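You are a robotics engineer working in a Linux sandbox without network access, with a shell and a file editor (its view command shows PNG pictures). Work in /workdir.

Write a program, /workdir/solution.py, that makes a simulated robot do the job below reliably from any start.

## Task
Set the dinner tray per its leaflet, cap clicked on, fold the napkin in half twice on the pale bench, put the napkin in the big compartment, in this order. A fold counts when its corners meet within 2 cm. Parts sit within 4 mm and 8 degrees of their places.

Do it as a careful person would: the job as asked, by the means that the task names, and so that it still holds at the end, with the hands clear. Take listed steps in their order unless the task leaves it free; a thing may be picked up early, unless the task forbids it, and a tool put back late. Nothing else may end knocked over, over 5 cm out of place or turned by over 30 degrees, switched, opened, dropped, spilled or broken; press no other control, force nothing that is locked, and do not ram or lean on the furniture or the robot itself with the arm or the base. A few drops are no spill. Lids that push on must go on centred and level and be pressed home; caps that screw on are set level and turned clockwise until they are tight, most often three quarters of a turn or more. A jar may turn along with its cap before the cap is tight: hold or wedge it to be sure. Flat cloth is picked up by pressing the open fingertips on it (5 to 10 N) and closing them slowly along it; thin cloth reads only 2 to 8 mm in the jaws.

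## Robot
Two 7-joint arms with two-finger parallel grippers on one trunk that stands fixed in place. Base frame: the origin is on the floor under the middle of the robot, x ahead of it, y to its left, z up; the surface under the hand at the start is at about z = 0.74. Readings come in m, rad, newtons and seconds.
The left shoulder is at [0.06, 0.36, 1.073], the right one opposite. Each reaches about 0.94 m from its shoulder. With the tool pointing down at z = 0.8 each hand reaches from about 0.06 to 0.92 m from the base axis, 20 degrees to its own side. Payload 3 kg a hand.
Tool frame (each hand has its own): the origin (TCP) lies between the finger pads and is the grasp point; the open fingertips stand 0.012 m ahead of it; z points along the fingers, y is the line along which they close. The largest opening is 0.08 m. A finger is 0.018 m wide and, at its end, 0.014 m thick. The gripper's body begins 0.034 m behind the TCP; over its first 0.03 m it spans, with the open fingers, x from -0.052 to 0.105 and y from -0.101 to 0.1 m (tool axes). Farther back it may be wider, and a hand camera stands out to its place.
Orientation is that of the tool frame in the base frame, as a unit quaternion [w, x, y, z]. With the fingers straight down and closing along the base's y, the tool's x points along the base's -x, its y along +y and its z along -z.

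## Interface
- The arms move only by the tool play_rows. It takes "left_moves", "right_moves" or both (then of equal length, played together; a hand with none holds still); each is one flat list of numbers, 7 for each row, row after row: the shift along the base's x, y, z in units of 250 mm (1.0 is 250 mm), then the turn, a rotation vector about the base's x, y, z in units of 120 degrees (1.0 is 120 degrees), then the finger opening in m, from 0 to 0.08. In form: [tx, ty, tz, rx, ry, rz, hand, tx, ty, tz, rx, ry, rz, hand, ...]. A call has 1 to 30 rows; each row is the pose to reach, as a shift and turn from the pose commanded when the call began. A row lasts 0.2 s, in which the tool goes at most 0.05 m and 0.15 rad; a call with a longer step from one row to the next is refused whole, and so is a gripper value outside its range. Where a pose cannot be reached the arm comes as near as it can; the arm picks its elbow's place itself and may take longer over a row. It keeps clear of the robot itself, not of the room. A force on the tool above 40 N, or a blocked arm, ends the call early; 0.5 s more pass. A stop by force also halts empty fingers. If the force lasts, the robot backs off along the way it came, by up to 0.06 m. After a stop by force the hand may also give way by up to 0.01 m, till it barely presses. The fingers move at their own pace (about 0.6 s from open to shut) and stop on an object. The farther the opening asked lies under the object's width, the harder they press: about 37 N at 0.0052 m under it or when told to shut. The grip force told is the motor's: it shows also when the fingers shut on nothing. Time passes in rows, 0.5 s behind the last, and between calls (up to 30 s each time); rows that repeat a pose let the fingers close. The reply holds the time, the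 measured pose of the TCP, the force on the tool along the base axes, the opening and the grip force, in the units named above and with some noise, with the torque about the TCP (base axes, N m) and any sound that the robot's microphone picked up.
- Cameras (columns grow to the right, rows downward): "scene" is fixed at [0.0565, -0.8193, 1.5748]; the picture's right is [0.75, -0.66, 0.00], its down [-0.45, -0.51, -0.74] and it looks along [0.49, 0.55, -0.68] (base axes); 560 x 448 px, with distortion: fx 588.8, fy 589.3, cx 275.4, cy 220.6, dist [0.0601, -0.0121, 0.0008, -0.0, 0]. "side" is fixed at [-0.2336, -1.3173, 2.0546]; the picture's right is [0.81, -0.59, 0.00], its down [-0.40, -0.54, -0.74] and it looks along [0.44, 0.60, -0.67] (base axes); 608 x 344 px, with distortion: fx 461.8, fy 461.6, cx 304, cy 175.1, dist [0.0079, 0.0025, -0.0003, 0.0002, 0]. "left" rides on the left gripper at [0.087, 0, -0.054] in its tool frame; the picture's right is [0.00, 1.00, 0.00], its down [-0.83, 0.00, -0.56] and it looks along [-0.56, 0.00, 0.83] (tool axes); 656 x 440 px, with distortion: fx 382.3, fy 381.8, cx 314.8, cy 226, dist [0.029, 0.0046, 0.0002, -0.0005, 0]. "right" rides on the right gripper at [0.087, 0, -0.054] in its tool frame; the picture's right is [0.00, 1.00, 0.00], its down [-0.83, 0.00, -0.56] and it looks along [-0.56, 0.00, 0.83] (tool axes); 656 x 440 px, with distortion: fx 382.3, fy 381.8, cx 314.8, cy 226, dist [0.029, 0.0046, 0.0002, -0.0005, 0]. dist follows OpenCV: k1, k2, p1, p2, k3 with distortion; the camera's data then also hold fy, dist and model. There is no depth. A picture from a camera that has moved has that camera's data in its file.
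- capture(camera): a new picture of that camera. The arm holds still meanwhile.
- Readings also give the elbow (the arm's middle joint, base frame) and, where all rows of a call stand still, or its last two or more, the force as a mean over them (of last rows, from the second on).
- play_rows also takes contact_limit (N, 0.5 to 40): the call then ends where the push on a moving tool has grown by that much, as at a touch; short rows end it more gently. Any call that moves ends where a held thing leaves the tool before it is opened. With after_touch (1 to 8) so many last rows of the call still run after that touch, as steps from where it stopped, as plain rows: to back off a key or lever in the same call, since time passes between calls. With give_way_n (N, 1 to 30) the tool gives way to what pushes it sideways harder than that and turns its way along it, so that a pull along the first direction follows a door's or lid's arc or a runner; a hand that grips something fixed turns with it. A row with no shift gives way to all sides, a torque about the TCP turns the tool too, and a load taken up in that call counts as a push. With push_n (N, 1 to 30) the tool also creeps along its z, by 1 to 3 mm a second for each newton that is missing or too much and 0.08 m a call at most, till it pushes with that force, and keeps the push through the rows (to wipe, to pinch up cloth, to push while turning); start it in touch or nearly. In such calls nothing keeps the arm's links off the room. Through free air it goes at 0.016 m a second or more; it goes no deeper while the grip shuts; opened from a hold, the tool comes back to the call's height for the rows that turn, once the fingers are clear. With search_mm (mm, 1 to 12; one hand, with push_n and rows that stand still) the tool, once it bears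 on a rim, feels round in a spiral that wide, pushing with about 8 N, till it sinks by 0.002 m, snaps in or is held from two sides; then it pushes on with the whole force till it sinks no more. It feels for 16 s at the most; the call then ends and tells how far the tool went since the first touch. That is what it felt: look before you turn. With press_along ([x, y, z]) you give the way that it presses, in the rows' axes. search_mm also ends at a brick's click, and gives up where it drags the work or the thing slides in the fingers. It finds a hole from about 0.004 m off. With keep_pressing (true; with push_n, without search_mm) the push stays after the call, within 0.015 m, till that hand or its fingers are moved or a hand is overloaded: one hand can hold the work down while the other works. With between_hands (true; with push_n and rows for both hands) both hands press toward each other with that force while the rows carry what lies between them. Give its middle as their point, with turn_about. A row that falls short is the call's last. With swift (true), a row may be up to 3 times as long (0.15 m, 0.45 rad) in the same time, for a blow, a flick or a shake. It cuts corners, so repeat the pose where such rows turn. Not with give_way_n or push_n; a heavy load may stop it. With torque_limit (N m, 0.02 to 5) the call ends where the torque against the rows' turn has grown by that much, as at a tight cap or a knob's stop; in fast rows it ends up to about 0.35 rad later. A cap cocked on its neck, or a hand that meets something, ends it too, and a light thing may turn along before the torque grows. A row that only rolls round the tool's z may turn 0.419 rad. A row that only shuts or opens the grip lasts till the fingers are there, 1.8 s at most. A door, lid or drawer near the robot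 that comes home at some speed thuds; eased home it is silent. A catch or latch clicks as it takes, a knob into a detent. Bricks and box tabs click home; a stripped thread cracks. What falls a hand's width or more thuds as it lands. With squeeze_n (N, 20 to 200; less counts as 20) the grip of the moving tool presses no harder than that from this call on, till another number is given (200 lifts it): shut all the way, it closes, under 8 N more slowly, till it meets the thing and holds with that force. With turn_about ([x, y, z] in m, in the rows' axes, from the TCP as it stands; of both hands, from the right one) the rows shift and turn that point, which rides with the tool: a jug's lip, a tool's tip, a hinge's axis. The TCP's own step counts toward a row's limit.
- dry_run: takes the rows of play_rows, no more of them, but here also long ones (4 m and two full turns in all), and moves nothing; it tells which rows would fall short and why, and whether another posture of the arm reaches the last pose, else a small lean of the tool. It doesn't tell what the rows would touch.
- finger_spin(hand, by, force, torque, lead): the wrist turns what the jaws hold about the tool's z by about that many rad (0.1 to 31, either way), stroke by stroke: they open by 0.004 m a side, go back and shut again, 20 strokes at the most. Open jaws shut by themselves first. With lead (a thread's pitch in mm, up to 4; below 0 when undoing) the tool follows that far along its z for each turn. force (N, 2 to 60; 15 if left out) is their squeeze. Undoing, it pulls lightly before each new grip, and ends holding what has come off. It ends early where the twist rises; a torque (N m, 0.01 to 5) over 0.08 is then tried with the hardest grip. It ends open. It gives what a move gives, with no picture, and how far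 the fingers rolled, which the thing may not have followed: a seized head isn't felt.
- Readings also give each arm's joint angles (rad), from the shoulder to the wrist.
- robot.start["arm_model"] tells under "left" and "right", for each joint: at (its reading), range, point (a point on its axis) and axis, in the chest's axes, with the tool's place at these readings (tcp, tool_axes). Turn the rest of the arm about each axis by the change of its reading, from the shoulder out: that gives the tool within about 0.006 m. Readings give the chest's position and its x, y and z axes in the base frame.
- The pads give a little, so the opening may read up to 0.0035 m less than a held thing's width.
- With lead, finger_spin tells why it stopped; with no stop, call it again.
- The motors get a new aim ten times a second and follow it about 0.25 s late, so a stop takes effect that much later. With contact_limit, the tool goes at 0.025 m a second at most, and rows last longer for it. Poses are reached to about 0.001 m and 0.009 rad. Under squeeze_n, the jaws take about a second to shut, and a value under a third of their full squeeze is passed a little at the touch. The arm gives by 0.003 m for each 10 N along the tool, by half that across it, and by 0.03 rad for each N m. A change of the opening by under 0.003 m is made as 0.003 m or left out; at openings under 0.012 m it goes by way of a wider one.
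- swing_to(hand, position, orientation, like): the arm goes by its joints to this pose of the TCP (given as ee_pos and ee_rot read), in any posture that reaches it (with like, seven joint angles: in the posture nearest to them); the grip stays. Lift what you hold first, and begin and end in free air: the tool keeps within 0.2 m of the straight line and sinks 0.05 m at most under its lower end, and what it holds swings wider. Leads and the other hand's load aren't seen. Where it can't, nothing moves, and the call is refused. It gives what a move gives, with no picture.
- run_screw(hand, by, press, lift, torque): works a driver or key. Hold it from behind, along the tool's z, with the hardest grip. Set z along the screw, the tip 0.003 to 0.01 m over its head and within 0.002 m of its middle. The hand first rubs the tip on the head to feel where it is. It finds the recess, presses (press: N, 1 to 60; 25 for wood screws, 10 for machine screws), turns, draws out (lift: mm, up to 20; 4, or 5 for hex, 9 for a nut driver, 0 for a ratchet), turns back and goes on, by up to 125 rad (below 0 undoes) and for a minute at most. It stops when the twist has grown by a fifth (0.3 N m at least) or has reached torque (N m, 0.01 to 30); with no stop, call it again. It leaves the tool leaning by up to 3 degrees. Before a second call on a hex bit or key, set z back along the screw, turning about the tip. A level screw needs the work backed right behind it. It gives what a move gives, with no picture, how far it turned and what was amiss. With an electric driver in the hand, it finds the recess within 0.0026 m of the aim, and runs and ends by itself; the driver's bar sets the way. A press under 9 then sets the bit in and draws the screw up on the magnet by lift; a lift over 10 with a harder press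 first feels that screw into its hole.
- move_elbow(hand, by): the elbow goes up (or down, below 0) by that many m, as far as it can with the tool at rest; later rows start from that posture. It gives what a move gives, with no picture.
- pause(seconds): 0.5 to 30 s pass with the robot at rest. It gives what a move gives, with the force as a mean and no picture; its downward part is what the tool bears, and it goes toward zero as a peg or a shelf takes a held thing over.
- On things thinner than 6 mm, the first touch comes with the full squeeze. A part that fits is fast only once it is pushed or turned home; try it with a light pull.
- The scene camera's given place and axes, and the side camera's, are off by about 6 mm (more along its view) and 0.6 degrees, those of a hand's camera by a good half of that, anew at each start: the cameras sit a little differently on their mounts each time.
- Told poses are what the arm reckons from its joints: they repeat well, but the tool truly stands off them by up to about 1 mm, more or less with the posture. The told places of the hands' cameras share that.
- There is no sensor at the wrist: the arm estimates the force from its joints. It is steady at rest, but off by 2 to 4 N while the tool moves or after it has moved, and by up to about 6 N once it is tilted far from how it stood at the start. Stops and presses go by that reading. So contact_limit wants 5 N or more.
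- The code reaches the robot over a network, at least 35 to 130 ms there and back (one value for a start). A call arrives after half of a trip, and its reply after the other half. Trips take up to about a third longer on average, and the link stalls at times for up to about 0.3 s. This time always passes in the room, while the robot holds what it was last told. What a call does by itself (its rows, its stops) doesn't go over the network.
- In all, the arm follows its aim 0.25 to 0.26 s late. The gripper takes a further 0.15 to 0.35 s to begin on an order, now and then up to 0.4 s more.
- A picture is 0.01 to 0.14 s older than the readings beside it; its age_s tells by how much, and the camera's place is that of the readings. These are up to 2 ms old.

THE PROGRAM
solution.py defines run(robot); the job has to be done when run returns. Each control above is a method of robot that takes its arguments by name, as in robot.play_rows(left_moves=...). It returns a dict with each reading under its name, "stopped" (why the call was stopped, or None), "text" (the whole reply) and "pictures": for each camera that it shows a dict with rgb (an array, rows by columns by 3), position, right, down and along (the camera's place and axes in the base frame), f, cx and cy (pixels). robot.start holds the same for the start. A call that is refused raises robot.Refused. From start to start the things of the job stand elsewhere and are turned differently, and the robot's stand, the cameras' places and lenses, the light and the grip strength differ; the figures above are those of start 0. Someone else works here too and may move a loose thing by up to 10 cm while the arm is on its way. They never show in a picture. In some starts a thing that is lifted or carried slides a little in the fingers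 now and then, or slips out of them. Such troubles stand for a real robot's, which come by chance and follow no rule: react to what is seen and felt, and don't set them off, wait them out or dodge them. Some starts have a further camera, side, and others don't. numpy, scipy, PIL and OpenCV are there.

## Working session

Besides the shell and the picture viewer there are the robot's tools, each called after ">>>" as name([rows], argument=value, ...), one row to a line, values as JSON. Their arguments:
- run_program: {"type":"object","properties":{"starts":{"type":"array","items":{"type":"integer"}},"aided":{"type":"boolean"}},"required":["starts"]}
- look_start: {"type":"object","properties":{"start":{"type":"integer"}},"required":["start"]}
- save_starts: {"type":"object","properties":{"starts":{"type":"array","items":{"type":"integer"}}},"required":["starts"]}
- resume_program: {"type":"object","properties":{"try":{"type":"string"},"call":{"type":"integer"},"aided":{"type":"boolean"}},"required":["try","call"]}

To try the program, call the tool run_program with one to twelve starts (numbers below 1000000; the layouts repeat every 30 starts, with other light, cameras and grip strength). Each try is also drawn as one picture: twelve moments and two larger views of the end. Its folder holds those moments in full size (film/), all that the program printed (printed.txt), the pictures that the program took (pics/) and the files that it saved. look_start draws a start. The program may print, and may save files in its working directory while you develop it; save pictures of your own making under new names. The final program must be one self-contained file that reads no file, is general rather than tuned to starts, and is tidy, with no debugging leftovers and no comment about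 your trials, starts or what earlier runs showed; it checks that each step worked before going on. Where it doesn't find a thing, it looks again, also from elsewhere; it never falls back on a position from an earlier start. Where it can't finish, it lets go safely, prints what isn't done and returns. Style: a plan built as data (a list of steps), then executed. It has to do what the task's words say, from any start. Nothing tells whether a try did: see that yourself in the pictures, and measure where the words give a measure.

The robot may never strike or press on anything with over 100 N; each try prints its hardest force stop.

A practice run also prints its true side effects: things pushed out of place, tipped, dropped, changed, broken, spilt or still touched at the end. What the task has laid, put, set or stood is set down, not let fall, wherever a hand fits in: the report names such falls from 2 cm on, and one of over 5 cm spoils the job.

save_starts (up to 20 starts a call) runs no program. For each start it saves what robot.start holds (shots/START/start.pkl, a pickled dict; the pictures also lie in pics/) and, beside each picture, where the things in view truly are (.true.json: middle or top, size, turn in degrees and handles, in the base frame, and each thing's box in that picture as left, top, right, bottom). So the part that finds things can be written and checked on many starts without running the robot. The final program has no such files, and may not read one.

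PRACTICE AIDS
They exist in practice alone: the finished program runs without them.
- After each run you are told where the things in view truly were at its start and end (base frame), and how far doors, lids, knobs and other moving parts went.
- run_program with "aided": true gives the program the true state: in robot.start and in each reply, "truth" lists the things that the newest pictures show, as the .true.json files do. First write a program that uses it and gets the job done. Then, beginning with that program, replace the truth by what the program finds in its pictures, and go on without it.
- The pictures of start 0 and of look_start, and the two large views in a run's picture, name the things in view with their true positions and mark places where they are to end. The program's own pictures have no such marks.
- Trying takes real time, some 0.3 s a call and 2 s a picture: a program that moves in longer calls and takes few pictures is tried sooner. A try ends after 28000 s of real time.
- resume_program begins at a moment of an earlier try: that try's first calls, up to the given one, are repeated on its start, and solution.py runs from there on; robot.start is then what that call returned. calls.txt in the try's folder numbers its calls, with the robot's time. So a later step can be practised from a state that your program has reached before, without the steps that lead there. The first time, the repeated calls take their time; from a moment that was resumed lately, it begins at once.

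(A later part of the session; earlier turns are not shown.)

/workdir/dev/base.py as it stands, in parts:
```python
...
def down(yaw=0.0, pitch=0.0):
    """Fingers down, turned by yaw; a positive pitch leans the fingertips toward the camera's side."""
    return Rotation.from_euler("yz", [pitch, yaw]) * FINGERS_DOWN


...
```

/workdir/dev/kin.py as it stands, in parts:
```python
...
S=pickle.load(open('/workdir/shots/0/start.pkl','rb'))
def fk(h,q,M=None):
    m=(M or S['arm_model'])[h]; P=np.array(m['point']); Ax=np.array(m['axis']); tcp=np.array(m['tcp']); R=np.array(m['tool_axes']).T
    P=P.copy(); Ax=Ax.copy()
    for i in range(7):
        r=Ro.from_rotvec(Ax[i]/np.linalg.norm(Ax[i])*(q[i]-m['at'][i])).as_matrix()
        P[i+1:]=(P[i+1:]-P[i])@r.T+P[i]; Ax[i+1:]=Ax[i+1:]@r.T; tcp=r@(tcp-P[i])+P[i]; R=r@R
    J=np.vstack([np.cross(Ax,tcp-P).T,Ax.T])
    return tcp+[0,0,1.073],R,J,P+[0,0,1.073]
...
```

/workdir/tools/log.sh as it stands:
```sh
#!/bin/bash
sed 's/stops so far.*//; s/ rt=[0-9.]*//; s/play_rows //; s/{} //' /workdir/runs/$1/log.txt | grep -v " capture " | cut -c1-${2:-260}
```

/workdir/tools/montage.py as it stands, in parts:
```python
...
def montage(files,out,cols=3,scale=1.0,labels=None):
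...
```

```bash
cd /workdir; cat dev/ce.py; cat solution.py; ls runs/058_start0 runs/058_start0/pics; cat tools/montage.py tools/crop.py
```

```text
from cw import *
def unscoop2(L,dirs,op,z,anchor=1.0,step=0.008,push=None):
    A=L.A; t={h:T(A,h)[:2] for h in dirs}; R={h:A.rot(h) for h in dirs}
    gs=np.r_[np.arange(0.014,op,step),op,op]
    S=lambda h,s,zz: tp(at(t[h]+np.array(dirs[h])*s,zz),R[h])
    A.follow({h:[S(h,anchor*g/2,z)+(g,) for g in gs]+[S(h,anchor*op/2,z+0.05)] for h in dirs},speed=0.06)
def scoopE2(L,C,bite=0.042,side=0.012,ll=0,lr=-15,tilt=(1.3,3.0)):
    A=L.A; O=L.O; op=bite+0.012
    far=np.argsort(-C[:,0])[:2]; free=[i for i in range(4) if i not in far]
    n=unit(C[far,:2].mean(0)-C[free,:2].mean(0)); u=np.array([-n[1],n[0]]); a=math.atan2(u[1],u[0])
    el=n*max(C[far,:2]@n)+u*(min(C[far,:2]@u)-side)
    k=O[np.argmax(O[:,0]-O[:,1]),:2]; er=n*(k@n)+u*(k@u+side+0.002)
    sp={'left':(el,n,a-D(180),ll),'right':(er,n,a,lr)}; print('w2',el,er)
    m=(el+er)/2-0.02*n
    L.go({h:v+(op,) for h,v in duo(at(m,0.90),a,0.3,-90,90,ll,lr).items()},duo(at(m,0.82),a,0.15,-90,90,ll,lr))
    scoop(L,sp,op,bite,12,tilt); C=L.cap('left'); rel(L,C,'left',far); L.cap('right')
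    return far,free
def foldE2(L,far,free,x0=0.63,ll=0,lr=-15,y=-0.15,ahead=0.005,anchor=-1,op=0.05,zr=0.751):
    A=L.A
    d=T(A,'left')-T(A,'right'); a=math.atan2(d[1],d[0]); w=np.linalg.norm(d[:2]); m=(T(A,'left')+T(A,'right'))/2
    Q=lambda x,y,z,a=D(90),pl=-14,pr=-14: duo([x,y,z],a,w,-90,90,pl,pr)
    L.go(Q(*m[:2],0.77,a,ll,lr),Q(0.52,y,0.88),Q(0.51,y,1.05),Q(x0,y,1.05),speed=0.12)
    L.held(); C=L.cap('scene','hang2')
    L.go(Q(x0,y,1.025),Q(x0-0.05,y,0.995),Q(x0-0.19,y,0.895),Q(x0-0.135,y,0.89),speed=0.1)
    L.cap('right'); C=L.cap('left','before2'); rel(L,C,'left',far)
    off=C[far,1].mean()-T(A,'left')[1]
    goal=lambda C: C[free,:2].mean(0)+[-ahead,-off-w/2]
    t=goal(C)
    L.go(Q(t[0]-0.06,t[1],0.855),Q(t[0]-0.022,t[1],0.805),speed=0.08); C=L.cap('left','mid2')
    t=goal(C)
    L.go(Q(t[0]-0.004,t[1],0.77),speed=0.08); C=L.cap('left','low2')
    t=goal(C)
    L.go(Q(*t,zr),speed=0.06)
    L.cap('left','down2'); L.cap('right'); print('tips',T(A,'left'),T(A,'right'))
    unscoop2(L,{h:(1,0) for h in HANDS},op,zr,anchor)
    L.cap('left')
    L.go({'left':tp([0.45,0.15,1.0],down(D(-90)))})
    A.move('right',*look_pose((x0-0.08,y),0.28,D(0)),0.08)
    return L.cap('right','fold2')
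def transferE(L,C,bite=0.04,tilt=(2.5,5),along=0.07,end=(0.585,-0.575),zc=0.768):
    A=L.A; h='right'; O=L.O; op=bite+0.015
    p,q=sorted(O[np.argsort(O[:,1])[:2],:2],key=lambda p:p[0]); u=unit(q-p); n=np.array([u[1],-u[0]]); a=math.atan2(u[1],u[0])
    e=q-along*u; print('w3',e,np.linalg.norm(e-[0.06,-0.36]))
    A.move(h,at(e,0.84),down(a),op)
    scoop(L,{h:(e,n,a,0)},op,bite,12,tilt); C=L.cap(h,'scooped4')
    A.follow({h:[tp(at(T(A,h),zc),down(a))]},speed=0.05); C=L.cap(h,'up4')
    A.follow({h:[tp(at((end[0],-0.36),zc),down(0)),tp(at(end,zc),down(0)),tp(at(end,0.7555),down(0))]},speed=0.08); L.cap(h,'dragged'); L.cap('scene')
    unscoop2(L,{h:(0,-1)},bite+0.005,0.7555)
    A.move(h,*look_pose((0.576,-0.525),0.3,D(90)),0.08)
    return L.cap(h,'end')
def gaps(L,tag,cam='right'): return L.cap(cam,tag)
def transferF(L,C,bite=0.05,tilt=(0,0),along=0.075,end=(0.58,-0.575),zc=0.785,diag=False,push=12,hold=False,zr=0.7555,slack=0.012):
    A=L.A; h='right'; O=L.O; op=min(0.08,bite+slack)
    p,q=sorted(O[np.argsort(O[:,1])[:2],:2],key=lambda p:p[0]); u=unit(q-p); n=np.array([u[1],-u[0]]); a=math.atan2(u[1],u[0])
    e=q-along*u
    if diag: e=q; n=unit(n+u); a+=D(45)
    print('w3',e,np.linalg.norm(e-[0.06,-0.36]),O[:,:2].tolist())
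    A.move(h,at(e,0.84),down(a),op)
    scoop(L,{h:(e,n,a,0)},op,bite,push,tilt); C=L.cap(h,'scooped4'); L.cap('scene')
    A.follow({h:[tp(at(T(A,h),zc),down(a))]},speed=0.05); C=L.cap(h,'up4')
    if diag:
        path=[tp(at(p,zc),down(D(yw))) for p,yw in zip(((0.59,-0.34),(0.57,-0.48),(0.565,-0.51)),[25,0,10])]+[tp(at((0.615,-0.56),0.775),down(D(45))),tp(at((0.615,-0.56),zr),down(D(45)))]; n=unit([1,-1])
    else:
        path=[tp(at((end[0],-0.30),zc),down(0)),tp(at((end[0],-0.46),zc),down(0)),tp(at(end,0.77),down(0)),tp(at(end,zr),down(0))]; n=(0,-1)
    A.follow({h:path},speed=0.08); L.cap(h,'dragged')
    unscoop2(L,{h:n},min(bite+0.005,0.05),zr)
    A.move(h,*look_pose((0.576,-0.525),0.3,D(90)),0.08)
    return L.cap(h,'end')
import sys; sys.path.insert(0,'/workdir/dev')
from pipe import *
def run(robot):
    L=P(robot); dx=0.05 if start_no()%30==20 else 0
    try:
        L.robot.capture(camera='scene'); xl=limits(L); print('T xl',xl)
        tray(L)
        C=spreadP(L,xl,-0.21+dx,dx); print('T laid at',L.robot.n)
        C=fold1P(L,C,min(0.475+dx,xl-0.07-0.16),-0.09+dx); print('T fold1 at',L.robot.n)
        C=fold2P(L,C,min(0.645+dx,xl-0.07),-0.17+dx); print('T fold2 at',L.robot.n)
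        C=transferP(L,C,dx)
    except Abort as e: print('WHY abort',e)
    finally: L.save()
runs/058_start0:
calls.txt
film
film.png
log.txt
pics
printed.txt
rec.pkl
solution.py

runs/058_start0/pics:
000_left.json
000_left.png
000_right.json
000_right.png
000_scene.json
000_scene.png
000_side.json
000_side.png
001_scene.json
001_scene.png
004_right.json
004_right.png
015_right.json
015_right.png
026_right.json
026_right.png
036_right.json
036_right.png
047_left.json
047_left.png
062_left.json
062_left.png
079_right.json
079_right.png
093_right.json
093_right.png
099_left.json
099_left.png
100_right.json
100_right.png
102_right.json
102_right.png
103_left.json
103_left.png
106_right.json
106_right.png
107_left.json
107_left.png
109_right.json
109_right.png
110_left.json
110_left.png
112_right.json
112_right.png
113_left.json
113_left.png
115_left.json
115_left.png
117_left.json
117_left.png
118_right.json
118_right.png
122_right.json
122_right.png
129_right.json
129_right.png
131_right.json
131_right.png
135_right.json
135_right.png
import sys,cv2,numpy as np
def montage(files,out,cols=3,scale=1.0,labels=None):
    ims=[]
    for i,f in enumerate(files):
        im=cv2.imread(f) if isinstance(f,str) else f
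        if im is None: continue
        if scale!=1: im=cv2.resize(im,None,fx=scale,fy=scale,interpolation=cv2.INTER_AREA if scale<1 else cv2.INTER_CUBIC)
        im=im.copy()
        lab=labels[i] if labels else (f if isinstance(f,str) else str(i))
        cv2.putText(im,lab[-40:],(4,14),0,0.45,(0,0,0),3);cv2.putText(im,lab[-40:],(4,14),0,0.45,(0,255,255),1)
        ims.append(im)
    h=max(i.shape[0] for i in ims);w=max(i.shape[1] for i in ims)
    rows=(len(ims)+cols-1)//cols
    M=np.zeros((rows*h,cols*w,3),np.uint8)
    for k,im in enumerate(ims):
        r,c=divmod(k,cols);M[r*h:r*h+im.shape[0],c*w:c*w+im.shape[1]]=im
    cv2.imwrite(out,M)
if __name__=='__main__':
    montage(sys.argv[4:],sys.argv[1],int(sys.argv[2]),float(sys.argv[3]))
import sys,glob,cv2,numpy as np,re
sys.path.insert(0,'/workdir/tools'); from montage import montage
# crop.py cols scale regex runs...
cols,scale,rx=int(sys.argv[1]),float(sys.argv[2]),sys.argv[3]
fs=[f for r in sys.argv[4:] for f in sorted(glob.glob(f'/workdir/runs/{r}/pics/*.png')) if re.search(rx,f) and '/000_' not in f]
ims=[]
for f in fs:
    im=cv2.imread(f)[150:440,140:490].astype(float); ims.append(np.clip(im*230/np.percentile(im,99),0,255).astype(np.uint8))
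montage(ims,'/workdir/view/out.png',cols,scale,[f.split('/')[-3][:3]+' '+f.split('/')[-1][:-4] for f in fs])
```

```bash
cd /workdir; cat > tools/rec.py <<'EOF'
import sys,pickle,glob,cv2,numpy as np,re
sys.path.insert(0,'/workdir/tools'); sys.path.insert(0,'/workdir/dev'); from montage import montage
# rec.py cols scale tagregex runs...
cols,scale,rx=int(sys.argv[1]),float(sys.argv[2]),sys.argv[3]
ims=[];labs=[]
for r in sys.argv[4:]:
    try: rec=pickle.load(open(f'/workdir/runs/{r}/rec.pkl','rb'))
    except Exception as e: print(r,e); continue
    for x in rec:
        if re.fullmatch(rx,x[0]):
            im=np.asarray(x[2]['rgb'])[...,::-1].astype(float); ims.append(np.clip(im*235/np.percentile(im,99),0,255).astype(np.uint8)); labs.append(r.replace('start','s')+' '+x[0])
montage(ims,'/workdir/view/out.png',cols,scale,labs)
EOF
python3 tools/rec.py 4 0.62 'laid|fold1|fold2|end' 058_start0 058_start1 058_start3 058_start7 058_start8
```

```text
(no output)
```

View /workdir/view/out.png

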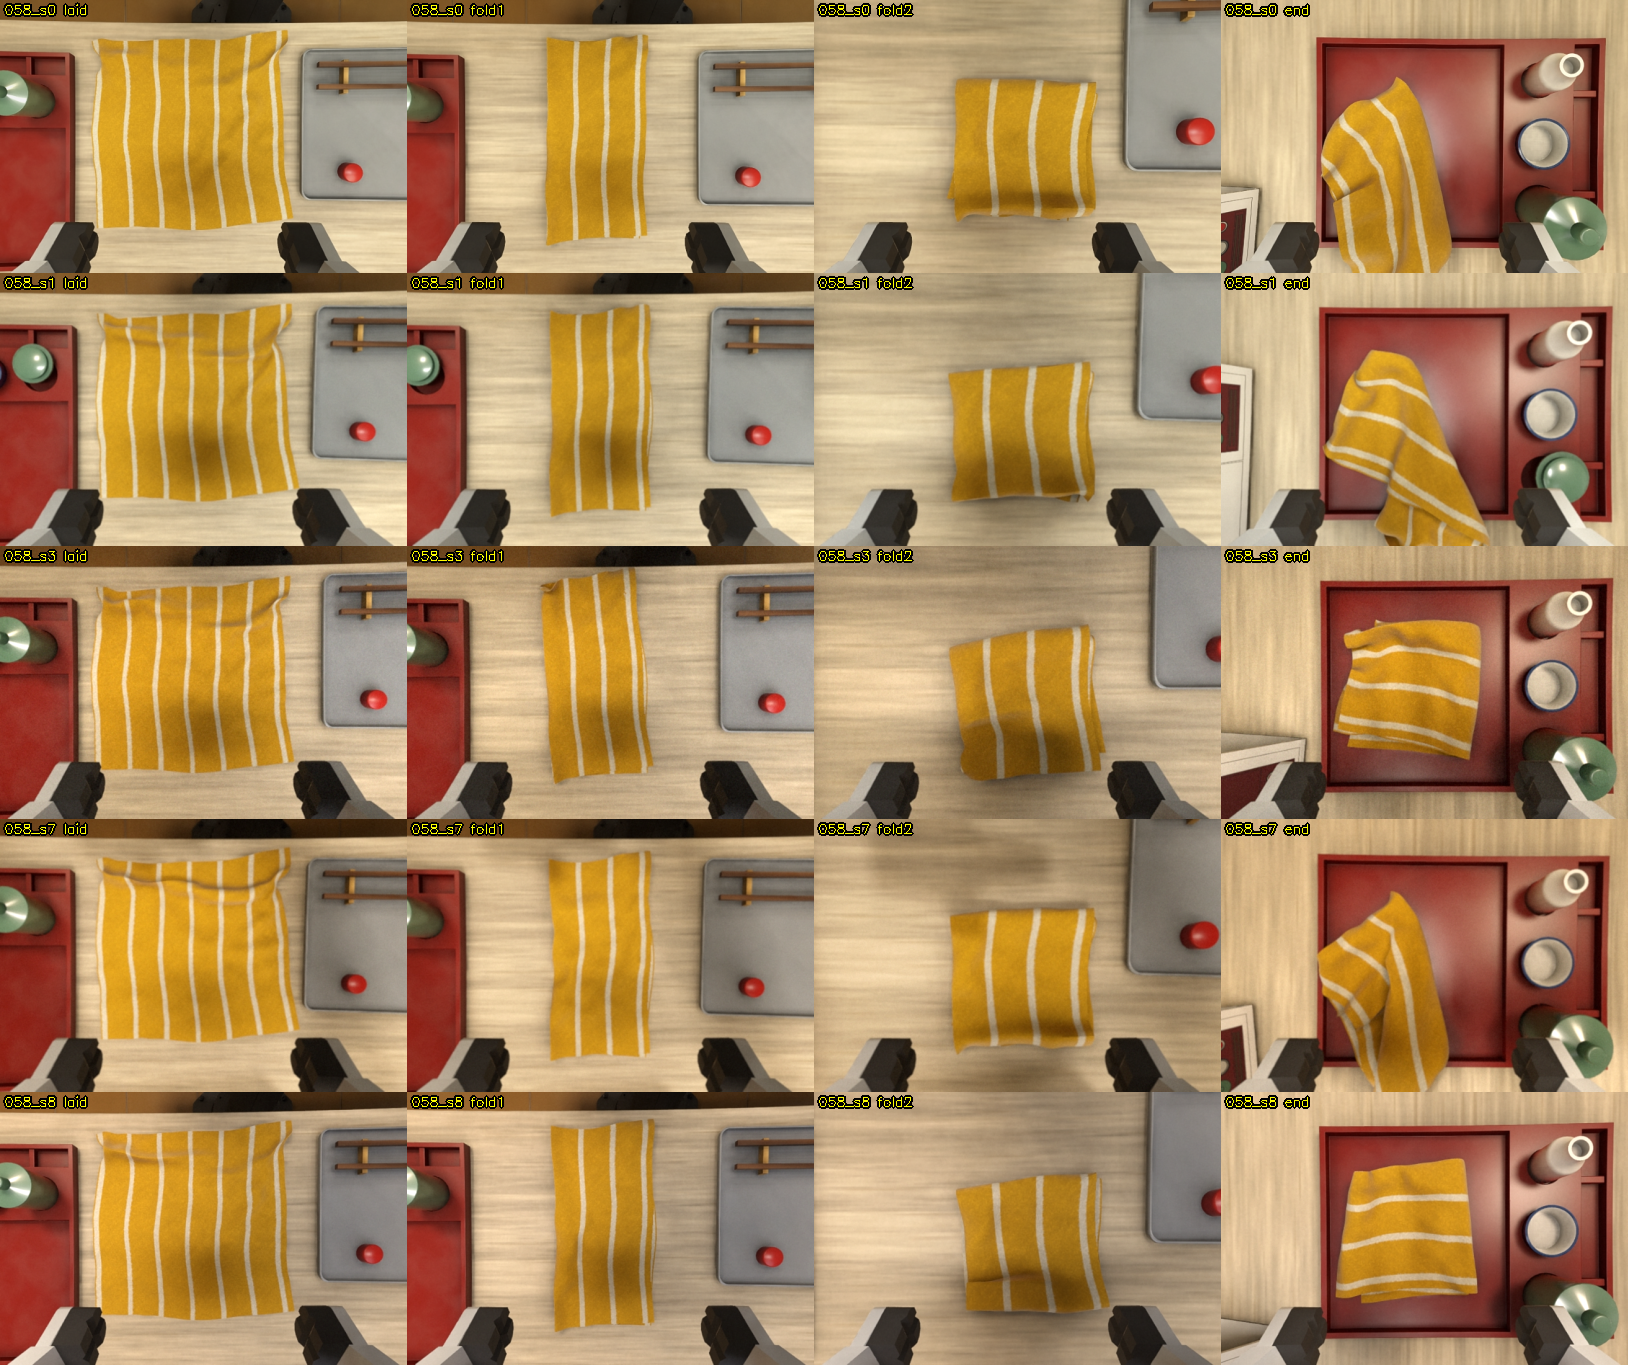

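```bash
cd /workdir; cat > tools/gaps.py <<'EOF'
import sys,re,ast,numpy as np
for r in sys.argv[2:]:
    print('==',r)
    for l in open(f'/workdir/runs/{r}/log.txt'):
        m=re.match(r'NAP (\S*) \((\[\[.*?\]\]), ([\d.]+), (\S+)\)',l)
        if m and re.fullmatch(sys.argv[1],m[1]):
            C=np.array(ast.literal_eval(m[2]))*1000; v=lambda a:str(np.round(a).astype(int).tolist()).replace(' ','')
            mx=max(np.linalg.norm(C[i]-C[j]) for i in range(4) for j in range(4))
            print(f'{m[1]:8s} c0',v(C[0]),'c1-c0',v(C[1]-C[0]),'c3-c0',v(C[3]-C[0]),'c2-c3',v(C[2]-C[3]),'max',round(mx),'top',m[3],m[4])
        elif l.startswith(('WHY','T ','GRIP','Trace')) and len(sys.argv[1])>0 and sys.argv[1][-1]=='|': print('   ',re.sub(r'np.float64|array|[()]','',l.strip())[:170])
EOF
python3 tools/gaps.py 'fold1|hang2|before2|low2|fold2|up4|end' 058_start0 058_start7 058_start8 058_start1 058_start3; cat dev/kin.py; grep "T .* at" runs/058_start{0,7,8}/log.txt
```

```text
== 058_start0
fold1    c0 [315,-113,741] c1-c0 [8,-10,0] c3-c0 [317,-2,2] c2-c3 [5,-11,-2] max 322 top 0.757 0.52
hang2    c0 [664,-82,756] c1-c0 [3,-2,7] c3-c0 [-26,-9,283] c2-c3 [-1,-9,-1] max 284 top 1.061 0.07
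before2  c0 [627,-67,742] c1-c0 [9,-29,10] c3-c0 [-90,-25,118] c2-c3 [-1,-9,-2] max 151 top 0.881 0.27
low2     c0 [627,-67,742] c1-c0 [10,-28,8] c3-c0 [-17,-10,27] c2-c3 [-1,-9,-2] max 38 top 0.79 0.26
fold2    c0 [628,-67,742] c1-c0 [14,-31,-1] c3-c0 [6,-9,4] c2-c3 [-2,-7,-3] max 34 top 0.763 0.27
up4      c0 [634,-69,741] c1-c0 [12,-30,3] c3-c0 [10,-15,1] c2-c3 [5,-4,-1] max 32 top 0.799 0.25
end      c0 [641,-269,741] c1-c0 [-17,-20,2] c3-c0 [26,-234,5] c2-c3 [1,16,0] max 235 top 0.784 0.36
== 058_start7
fold1    c0 [315,-114,741] c1-c0 [8,-8,0] c3-c0 [318,0,0] c2-c3 [7,-7,0] max 325 top 0.757 0.51
hang2    c0 [648,-76,758] c1-c0 [1,-4,1] c3-c0 [-5,-16,282] c2-c3 [-1,-6,-3] max 282 top 1.059 0.06
before2  c0 [643,-73,741] c1-c0 [6,-20,6] c3-c0 [-101,-21,119] c2-c3 [0,-6,-2] max 157 top 0.879 0.26
low2     c0 [644,-73,741] c1-c0 [5,-20,6] c3-c0 [-20,-8,27] c2-c3 [-1,-5,-3] max 35 top 0.787 0.24
fold2    c0 [643,-72,741] c1-c0 [8,-22,0] c3-c0 [7,-7,9] c2-c3 [-12,-5,-8] max 23 top 0.771 0.26
up4      c0 [644,-73,741] c1-c0 [7,-20,2] c3-c0 [12,-12,1] c2-c3 [3,-2,-1] max 21 top 0.798 0.25
end      c0 [648,-281,746] c1-c0 [-31,-11,0] c3-c0 [29,-234,0] c2-c3 [0,33,1] max 236 top 0.795 0.3
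== 058_start8
fold1    c0 [311,-114,741] c1-c0 [7,-10,0] c3-c0 [319,0,1] c2-c3 [5,-5,-1] max 324 top 0.757 0.51
hang2    c0 [635,-76,757] c1-c0 [9,-8,3] c3-c0 [8,-17,284] c2-c3 [-1,-4,-3] max 285 top 1.06 0.07
before2  c0 [629,-65,743] c1-c0 [1,-11,1] c3-c0 [-87,-29,118] c2-c3 [-1,-4,-3] max 149 top 0.88 0.24
low2     c0 [628,-63,742] c1-c0 [1,-11,4] c3-c0 [-20,-5,27] c2-c3 [-1,-4,-3] max 34 top 0.788 0.23
fold2    c0 [635,-65,741] c1-c0 [1,-10,0] c3-c0 [6,-1,1] c2-c3 [-8,-5,0] max 10 top 0.761 0.25
up4      c0 [631,-64,741] c1-c0 [1,-12,0] c3-c0 [4,-2,0] c2-c3 [-3,-3,0] max 12 top 0.811 0.21
end      c0 [645,-439,746] c1-c0 [7,-19,0] c3-c0 [31,-8,1] c2-c3 [-18,-7,-1] max 32 top 0.784 0.25
== 058_start1
fold1    c0 [314,-116,741] c1-c0 [23,-24,0] c3-c0 [317,1,1] c2-c3 [6,-7,-1] max 323 top 0.757 0.51
hang2    c0 [624,-72,761] c1-c0 [27,-21,11] c3-c0 [19,-28,297] c2-c3 [-1,2,-21] max 299 top 1.06 0.07
before2  c0 [643,-75,749] c1-c0 [0,-24,11] c3-c0 [-102,-26,128] c2-c3 [0,2,-20] max 166 top 0.88 0.24
low2     c0 [644,-74,748] c1-c0 [2,-25,11] c3-c0 [-24,-13,37] c2-c3 [0,1,-21] max 46 top 0.787 0.23
fold2    c0 [646,-74,742] c1-c0 [6,-21,8] c3-c0 [3,-13,17] c2-c3 [-8,3,-16] max 23 top 0.762 0.25
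up4      c0 [645,-73,742] c1-c0 [6,-22,8] c3-c0 [-1,-13,22] c2-c3 [-5,2,-22] max 26 top 0.806 0.22
end      c0 [488,-321,741] c1-c0 [33,-9,12] c3-c0 [196,-167,22] c2-c3 [-1,10,-7] max 258 top 0.786 0.31
== 058_start3
fold1    c0 [299,-142,741] c1-c0 [30,-2,-1] c3-c0 [311,29,1] c2-c3 [12,-9,-1] max 324 top 0.765 0.5
hang2    c0 [645,-68,757] c1-c0 [4,-11,10] c3-c0 [-8,-22,309] c2-c3 [1,-11,-27] max 310 top 1.07 0.07
before2  c0 [631,-63,742] c1-c0 [5,-19,17] c3-c0 [-95,-29,143] c2-c3 [1,-9,-26] max 174 top 0.89 0.27
low2     c0 [631,-63,741] c1-c0 [6,-20,15] c3-c0 [-23,-5,52] c2-c3 [1,-9,-27] max 57 top 0.797 0.24
fold2    c0 [629,-62,744] c1-c0 [11,-18,-2] c3-c0 [14,-12,16] c2-c3 [-15,-5,-17] max 24 top 0.764 0.26
up4      c0 [636,-66,742] c1-c0 [8,-19,-1] c3-c0 [4,-17,21] c2-c3 [-6,-1,-22] max 27 top 0.808 0.22
end      c0 [662,-452,746] c1-c0 [6,-22,2] c3-c0 [10,-23,8] c2-c3 [8,4,-8] max 26 top 0.779 0.26
import numpy as np,pickle
from scipy.spatial.transform import Rotation as Ro
S=pickle.load(open('/workdir/shots/0/start.pkl','rb'))
def fk(h,q,M=None):
    m=(M or S['arm_model'])[h]; P=np.array(m['point']); Ax=np.array(m['axis']); tcp=np.array(m['tcp']); R=np.array(m['tool_axes']).T
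    P=P.copy(); Ax=Ax.copy()
    for i in range(7):
        r=Ro.from_rotvec(Ax[i]/np.linalg.norm(Ax[i])*(q[i]-m['at'][i])).as_matrix()
        P[i+1:]=(P[i+1:]-P[i])@r.T+P[i]; Ax[i+1:]=Ax[i+1:]@r.T; tcp=r@(tcp-P[i])+P[i]; R=r@R
    J=np.vstack([np.cross(Ax,tcp-P).T,Ax.T])
    return tcp+[0,0,1.073],R,J,P+[0,0,1.073]
if __name__=='__main__':
    np.set_printoptions(precision=2,suppress=True,linewidth=200)
    for h,q in [('right',[-0.581, 0.553, 0.583, 2.56, -0.614, 0.145, -1.028]),('right',[-0.38, 0.567, 0.546, 2.513, -0.607, 0.134, -0.876]),('right',[-0.14, 0.511, 0.457, 2.608, -0.607, 0.019, -0.705]),('right',[-0.562, 0.719, 0.623, 2.229, -0.569, 0.358, -1.098]),('right',[-0.892, 0.712, 0.791, 2.58, -0.452, 0.127, -1.328]),('right',[-1.121, 0.972, 1.009, 2.456, -1.389, 0.586, -0.55]),('left',[0.862, 1.065, 0.157, 1.246, -0.18, 0.836, -0.513]),('right',[0.035, 0.417, 0.234, 2.552, 0.7, 0.171, -2.014]),('right',[0.314, 0.508, -0.082, 2.347, 0.131, 0.293, -1.45])]:
        p,R,J,P=fk(h,q); E=np.linalg.pinv(J.T)
        print(p,'sv',np.linalg.svd(J)[1][-2:],'Fz per Nm',E[2],'|F|',np.linalg.norm(E[:3],axis=1))
runs/058_start0/log.txt:T tray done at call 34
runs/058_start0/log.txt:T laid at 60
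runs/058_start0/log.txt:T fold1 at 70
runs/058_start0/log.txt:T fold2 at 96
runs/058_start7/log.txt:T tray done at call 34
runs/058_start7/log.txt:T laid at 60
runs/058_start7/log.txt:T fold1 at 70
runs/058_start7/log.txt:T fold2 at 96
runs/058_start8/log.txt:T tray done at call 34
runs/058_start8/log.txt:T laid at 60
runs/058_start8/log.txt:T fold1 at 70
runs/058_start8/log.txt:T fold2 at 96
```

```bash
cd /workdir; ls runs/058_start0/film; python3 - <<'EOF'
import json
d=json.load(open('/workdir/shots/0/pics/000_scene.true.json')) if False else None
import glob
f=glob.glob('/workdir/shots/0/**/*scene*.true.json',recursive=True)[0]
d=json.load(open(f))
for t in (d if isinstance(d,list) else d.get('things',d)):
    if 'napkin' in t['name'] or 'compart' in str(t): print(t)
EOF
```

```text
00_0s.png
01_14s.png
02_27s.png
03_49s.png
04_66s.png
05_85s.png
06_96s.png
07_116s.png
08_140s.png
09_167s.png
10_188s.png
11_215s.png
{'name': 'napkin', 'centre': [0.672, 0.264, 0.757], 'corners': [[0.59, 0.327, 0.753], [0.594, 0.187, 0.741], [0.751, 0.198, 0.741], [0.734, 0.344, 0.741]], 'top_z': 0.804, 'own_corners': [[0.613, 0.327, 0.741], [0.594, 0.187, 0.741], [0.751, 0.198, 0.741], [0.734, 0.344, 0.741]], 'lies_open': 0.25, 'box': [117, 101, 202, 162]}
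{'name': 'big compartment', 'top': [0.576, -0.525, 0.745], 'size': [0.23, 0.21], 'yaw': -90.0}
```

```bash
cd /workdir; ls runs | grep -E "^03[2-4]"; for d in $(ls runs | grep ^033); do echo == $d; sed -n '/def run/,$p' runs/$d/solution.py | head -12 | cut -c1-200; bash tools/log.sh $d 330 | grep -B2 -A1 -E "40 N" | sed 's/the force on the tool passed its limit at 40 N.*one/40N/' | head -8; done | head -90
```

```text
032_start4
033_start4
034_start4
== 033_start4
def run(robot):
    L=W(robot); A=L.A; lean=-12
    C=L.cap('right','s'); first=True
    for op,depth,step in [(0.05,0.005,0.004),(0.05,0.005,0.008),(0.04,0.005,0.004),(0.06,0.005,0.004),(0.05,0.008,0.004),(0.05,0.003,0.004),(0.07,0.005,0.004)]:
        m,a,w=strip_spots(L,C); print('T ---',op,depth,step,m,w)
        Q=lambda x,y,z,a=a,w=w: duo([x,y,z],a,w,-90,90,lean,lean)
        if first: L.go({h:v+(op,) for h,v in Q(*m,0.9,a,0.3).items()},Q(*m,0.82)); first=False
        L.go({h:v+(op,) for h,v in Q(*m,0.77).items()})
        C0=C.copy()
        why=pshut(L,lambda z:Q(*m,z),op,depth,step)
        L.go(Q(*m,0.752),speed=0.05); C=L.cap('left'); print('T in',((C-C0)[:,0]*1000).round()); L.held()
        pshut(L,lambda z:Q(*m,z),op,depth,0.008,reverse=True)
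```

```bash
cd /workdir; grep -E "^GRIP|^T --" runs/033_start4/log.txt | sed 's/np.float64//g' | cut -c1-230; python3 - <<'EOF'
import sys; sys.path.insert(0,'dev')
from kin import *
np.set_printoptions(precision=2,suppress=True,linewidth=200)
m=S['arm_model']['right']; print(m['range']); 
from base import down
from scipy.optimize import least_squares
lo,hi=np.array(m['range']).T
def ik(p,R,q0,q3=None):
    def f(q):
        t,r,J,P=fk('right',q); e=np.r_[(t-p)*10,Ro.from_matrix(r@R.T).as_rotvec()]
        return np.r_[e,(q[2]-q3)] if q3 is not None else e
    s=least_squares(f,np.clip(q0,lo+1e-3,hi-1e-3),bounds=(lo,hi)); return s.x,s.cost
for xy in [(0.47,-0.23),(0.6,-0.23)]:
  for yaw,pitch in [(-45,0),(90,0),(0,0),(0,-25),(0,25)]:
    print(xy,yaw,pitch)
    q=np.array([0.3,0.5,0,2.4,0,0.3,0.3-np.radians(yaw)])
    for q3 in (-1.2,-0.6,0,0.6,1.2):
        x,c=ik(np.array([*xy,0.757]),down(np.radians(yaw),np.radians(pitch)).as_matrix(),q,q3)
        t,r,J,P=fk('right',x); E=np.linalg.pinv(J.T)
        print('  ',x,'%.0e'%c,'elbow',P[3],'|F|',np.linalg.norm(E[:3],axis=1))
EOF
```

```text
T --- 0.05 0.005 0.004 [ 0.4767 -0.1933] 0.1235228307698781
GRIP stopped in row 15 (left hand): [('left', 1.8, 0.0124, 0.2, 0.7445), ('right', 1.3, 0.0124, 2.7, 0.7434)]
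GRIP None [('left', 9.2, 0.0499, 0.0, 0.7438), ('right', 15.4, 0.0499, 0.2, 0.7433)]
T --- 0.05 0.005 0.008 [ 0.4714 -0.1975] 0.12260901771644758
GRIP stopped in row 7 (right hand): [('left', 1.8, 0.0405, 0.3, 0.7445), ('right', 0.2, 0.04, 0.0, 0.7438)]
GRIP stopped in row 5 (right hand): [('left', 1.0, 0.014, 0.0, 0.7445), ('right', 1.1, 0.014, 0.1, 0.7433)]
T --- 0.04 0.005 0.004 [ 0.4722 -0.2013] 0.1230908356569487
GRIP None [('left', 9.4, 0.0023, 6.1, 0.7439), ('right', 10.6, 0.0021, 42.8, 0.7428)]
GRIP None [('left', 9.4, 0.04, 0.0, 0.744), ('right', 9.9, 0.0382, 0.0, 0.7426)]
T --- 0.06 0.005 0.004 [ 0.4715 -0.2102] 0.12361663611736005
GRIP stopped in row 10 (right hand) [('left', 2.3, 0.0416, 0.4, 0.7445), ('right', -1.6, 0.0421, 0.2, 0.7421)]
GRIP stopped in row 5 (left hand):  [('left', 3.4, 0.0138, 0.1, 0.7441), ('right', -0.3, 0.0136, 0.0, 0.7444)]
T --- 0.05 0.008 0.004 [ 0.4664 -0.2077] 0.12507378096347205
GRIP stopped in row 5 (right hand): [('left', 1.4, 0.0504, 0.2, 0.7442), ('right', -1.9, 0.0499, 0.1, 0.7423)]
GRIP stopped in row 5 (right hand): [('left', 1.8, 0.0138, 0.0, 0.7506), ('right', 1.2, 0.0108, 0.1, 0.7423)]
T --- 0.05 0.003 0.004 [ 0.4661 -0.2124] 0.1248670142801971
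GRIP stopped in row 10 (right hand) [('left', 2.0, 0.0343, 0.1, 0.7445), ('right', 0.1, 0.0336, 0.2, 0.7421)]
GRIP stopped in row 6 (right hand): [('left', 1.2, 0.0219, 0.1, 0.7444), ('right', -0.4, 0.0221, 1.1, 0.7423)]
T --- 0.07 0.005 0.004 [ 0.4704 -0.2067] 0.1259908596434117
GRIP None [('left', 9.4, 0.0057, 9.7, 0.7441), ('right', 13.0, 0.0044, 14.2, 0.7431)]
GRIP None [('left', 11.2, 0.0697, 0.1, 0.744), ('right', 10.2, 0.0699, 0.0, 0.7428)]
[[-2.86234, 2.86234], [-1.72788, 1.72788], [-2.86234, 2.86234], [0.10472, 3.03687], [-2.86234, 2.86234], [-0.57596, 3.12414], [-3.64774, 2.07694]]
(0.47, -0.23) -45 0
   [ 1.75  1.23 -1.2   2.44  1.62  1.08  0.15] 2e-28 elbow [ 0.08 -0.04  1.15] |F| [4.16 3.05 4.19]
   [ 1.09  0.54 -0.6   2.49  1.01  0.35  0.36] 2e-26 elbow [ 0.2  -0.19  1.31] |F| [4.13 3.62 7.77]
   [ 0.31  0.41 -0.    2.58 -0.    0.16  1.09] 2e-23 elbow [ 0.25 -0.3   1.33] |F| [3.78 3.33 4.19]
   [-0.47  0.54  0.6   2.49 -1.01  0.35  1.82] 9e-25 elbow [ 0.28 -0.42  1.31] |F| [4.53 3.11 7.77]
   [-1.14  1.23  1.2   2.44 -1.62  1.08  2.04] 5e-26 elbow [ 0.26 -0.61  1.15] |F| [3.76 3.53 4.18]
(0.47, -0.23) 90 0
   [ 1.75  1.23 -1.2   2.44  1.62  1.08 -2.21] 4e-28 elbow [ 0.08 -0.04  1.15] |F| [4.16 3.05 4.19]
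   [ 1.09  0.54 -0.6   2.49  1.01  0.35 -1.99] 4e-26 elbow [ 0.2  -0.19  1.31] |F| [4.13 3.62 7.77]
   [ 0.31  0.41 -0.    2.58 -0.    0.16 -1.26] 2e-23 elbow [ 0.25 -0.3   1.33] |F| [3.78 3.33 4.19]
   [-0.47  0.54  0.6   2.49 -1.01  0.35 -0.54] 8e-25 elbow [ 0.28 -0.42  1.31] |F| [4.53 3.11 7.76]
   [-1.14  1.23  1.2   2.44 -1.62  1.08 -0.32] 2e-27 elbow [ 0.26 -0.61  1.15] |F| [3.76 3.53 4.18]
(0.47, -0.23) 0 0
   [ 1.75  1.23 -1.2   2.44  1.62  1.08 -0.64] 6e-29 elbow [ 0.08 -0.04  1.15] |F| [4.16 3.05 4.19]
   [ 1.09  0.54 -0.6   2.49  1.01  0.35 -0.42] 3e-26 elbow [ 0.2  -0.19  1.31] |F| [4.13 3.62 7.77]
   [ 0.31  0.41 -0.    2.58 -0.    0.16  0.31] 2e-23 elbow [ 0.25 -0.3   1.33] |F| [3.78 3.33 4.19]
   [-0.47  0.54  0.6   2.49 -1.01  0.35  1.04] 9e-25 elbow [ 0.28 -0.42  1.31] |F| [4.53 3.11 7.77]
   [-1.14  1.23  1.2   2.44 -1.62  1.08  1.25] 6e-27 elbow [ 0.26 -0.61  1.15] |F| [3.76 3.53 4.18]
(0.47, -0.23) 0 -25
   [ 2.09  1.6  -1.13  2.59  2.21  1.04 -0.64] 3e-03 elbow [-0.03 -0.05  1.03] |F| [4.44 3.6  4.06]
   [ 0.96  0.64 -0.6   2.72 -0.26 -0.53  0.77] 6e-16 elbow [ 0.24 -0.19  1.29] |F| [4.38 3.8  5.51]
   [ 0.46  0.55 -0.    2.71  0.37 -0.55  0.1 ] 9e-22 elbow [ 0.27 -0.25  1.3 ] |F| [3.58 4.95 5.14]
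   [-0.48  0.54  0.61  2.47 -2.12  0.37  2.08] 1e-03 elbow [ 0.28 -0.42  1.31] |F| [5.   3.44 5.78]
   [-1.33  1.49  1.17  2.63 -2.32  1.24  1.46] 4e-04 elbow [ 0.21 -0.65  1.07] |F| [3.63 4.23 4.23]
(0.47, -0.23) 0 25
   [ 1.49  1.22 -1.2   2.19  1.23  1.45 -0.53] 1e-22 elbow [ 0.16 -0.06  1.15] |F| [4.37 2.51 3.41]
   [ 0.92  0.61 -0.6   2.26  0.61  0.91 -0.18] 3e-26 elbow [ 0.24 -0.2   1.29] |F| [4.4  2.34 4.3 ]
   [ 0.28  0.49 -0.    2.29  0.16  0.79  0.14] 2e-19 elbow [ 0.27 -0.3   1.31] |F| [4.19 2.34 3.38]
   [-0.38  0.61  0.6   2.28 -0.34  0.82  0.49] 5e-19 elbow [ 0.3  -0.4   1.29] |F| [4.31 2.57 4.26]
   [-1.    1.28  1.2   2.2  -1.13  1.32  0.99] 4e-27 elbow [ 0.29 -0.58  1.14] |F| [4.1  2.97 3.36]
(0.6, -0.23) -45 0
   [ 1.41  1.32 -1.2   2.04  1.5   1.13  0.22] 5e-30 elbow [ 0.19 -0.06  1.12] |F| [4.51 2.53 3.16]
   [ 0.89  0.73 -0.6   2.1   0.81  0.55  0.48] 7e-30 elbow [ 0.26 -0.18  1.26] |F| [4.57 2.73 4.22]
   [ 0.24  0.6  -0.    2.16 -0.    0.39  1.02] 3e-26 elbow [ 0.3  -0.3   1.29] |F| [4.41 2.69 3.17]
   [-0.42  0.73  0.6   2.1  -0.81  0.55  1.57] 2e-23 elbow [ 0.32 -0.42  1.26] |F| [4.61 2.66 4.22]
   [-0.94  1.32  1.2   2.04 -1.5   1.13  1.83] 3e-23 elbow [ 0.31 -0.57  1.12] |F| [4.35 2.8  3.16]
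(0.6, -0.23) 90 0
   [ 1.41  1.32 -1.2   2.04  1.5   1.13 -2.14] 8e-19 elbow [ 0.19 -0.06  1.12] |F| [4.51 2.53 3.16]
   [ 0.89  0.73 -0.6   2.1   0.81  0.55 -1.88] 3e-29 elbow [ 0.26 -0.18  1.26] |F| [4.57 2.73 4.22]
   [ 0.24  0.6  -0.    2.16 -0.    0.39 -1.33] 4e-26 elbow [ 0.3  -0.3   1.29] |F| [4.41 2.69 3.17]
   [-0.42  0.73  0.6   2.1  -0.81  0.55 -0.79] 3e-23 elbow [ 0.32 -0.42  1.26] |F| [4.61 2.66 4.22]
   [-0.94  1.32  1.2   2.04 -1.5   1.13 -0.53] 3e-23 elbow [ 0.31 -0.57  1.12] |F| [4.35 2.8  3.16]
(0.6, -0.23) 0 0
   [ 1.41  1.32 -1.2   2.04  1.5   1.13 -0.57] 1e-18 elbow [ 0.19 -0.06  1.12] |F| [4.51 2.53 3.16]
   [ 0.89  0.73 -0.6   2.1   0.81  0.55 -0.31] 2e-29 elbow [ 0.26 -0.18  1.26] |F| [4.57 2.73 4.22]
   [ 0.24  0.6  -0.    2.16 -0.    0.39  0.24] 4e-26 elbow [ 0.3  -0.3   1.29] |F| [4.41 2.69 3.17]
   [-0.42  0.73  0.6   2.1  -0.81  0.55  0.78] 2e-23 elbow [ 0.32 -0.42  1.26] |F| [4.61 2.66 4.22]
   [-0.94  1.32  1.2   2.04 -1.5   1.13  1.04] 3e-23 elbow [ 0.31 -0.57  1.12] |F| [4.35 2.8  3.16]
(0.6, -0.23) 0 -25
   [ 1.14  1.12 -1.09  2.09 -1.34 -0.58  2.06] 1e-02 elbow [ 0.25 -0.12  1.18] |F| [8.44 6.55 5.43]
   [ 0.71  0.74 -0.6   2.25 -0.93 -0.32  1.29] 1e-23 elbow [ 0.29 -0.22  1.26] |F| [8.65 2.59 5.68]
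   [ 0.1   0.64  0.    2.08 -1.89  0.05  1.99] 5e-29 elbow [ 0.31 -0.33  1.28] |F| [9.7  4.55 8.45]
   [-0.48  0.75  0.6   2.15 -1.9   0.37  1.73] 4e-29 elbow [ 0.32 -0.44  1.26] |F| [5.64 2.57 5.19]
   [-1.09  1.43  1.2   2.24 -2.15  1.05  1.35] 1e-24 elbow [ 0.28 -0.6   1.09] |F| [4.04 3.15 3.51]
(0.6, -0.23) 0 25
   [ 1.16  1.36 -1.2   1.7   1.2   1.58 -0.43] 7e-31 elbow [ 0.26 -0.1   1.11] |F| [5.4  2.21 2.65]
   [ 0.75  0.87 -0.6   1.76  0.6   1.16 -0.16] 2e-30 elbow [ 0.3  -0.2   1.22] |F| [5.55 2.12 2.93]
   [0.21 0.74 0.   1.79 0.1  1.04 0.14] 5e-22 elbow [ 0.33 -0.3   1.25] |F| [5.42 2.13 2.69]
   [-0.34  0.87  0.6   1.78 -0.42  1.09  0.47] 5e-19 elbow [ 0.34 -0.41  1.22] |F| [5.51 2.3  2.92]
   [-0.76  1.38  1.2   1.71 -1.08  1.47  0.81] 6e-30 elbow [ 0.34 -0.52  1.1 ] |F| [5.29 2.49 2.64]
```

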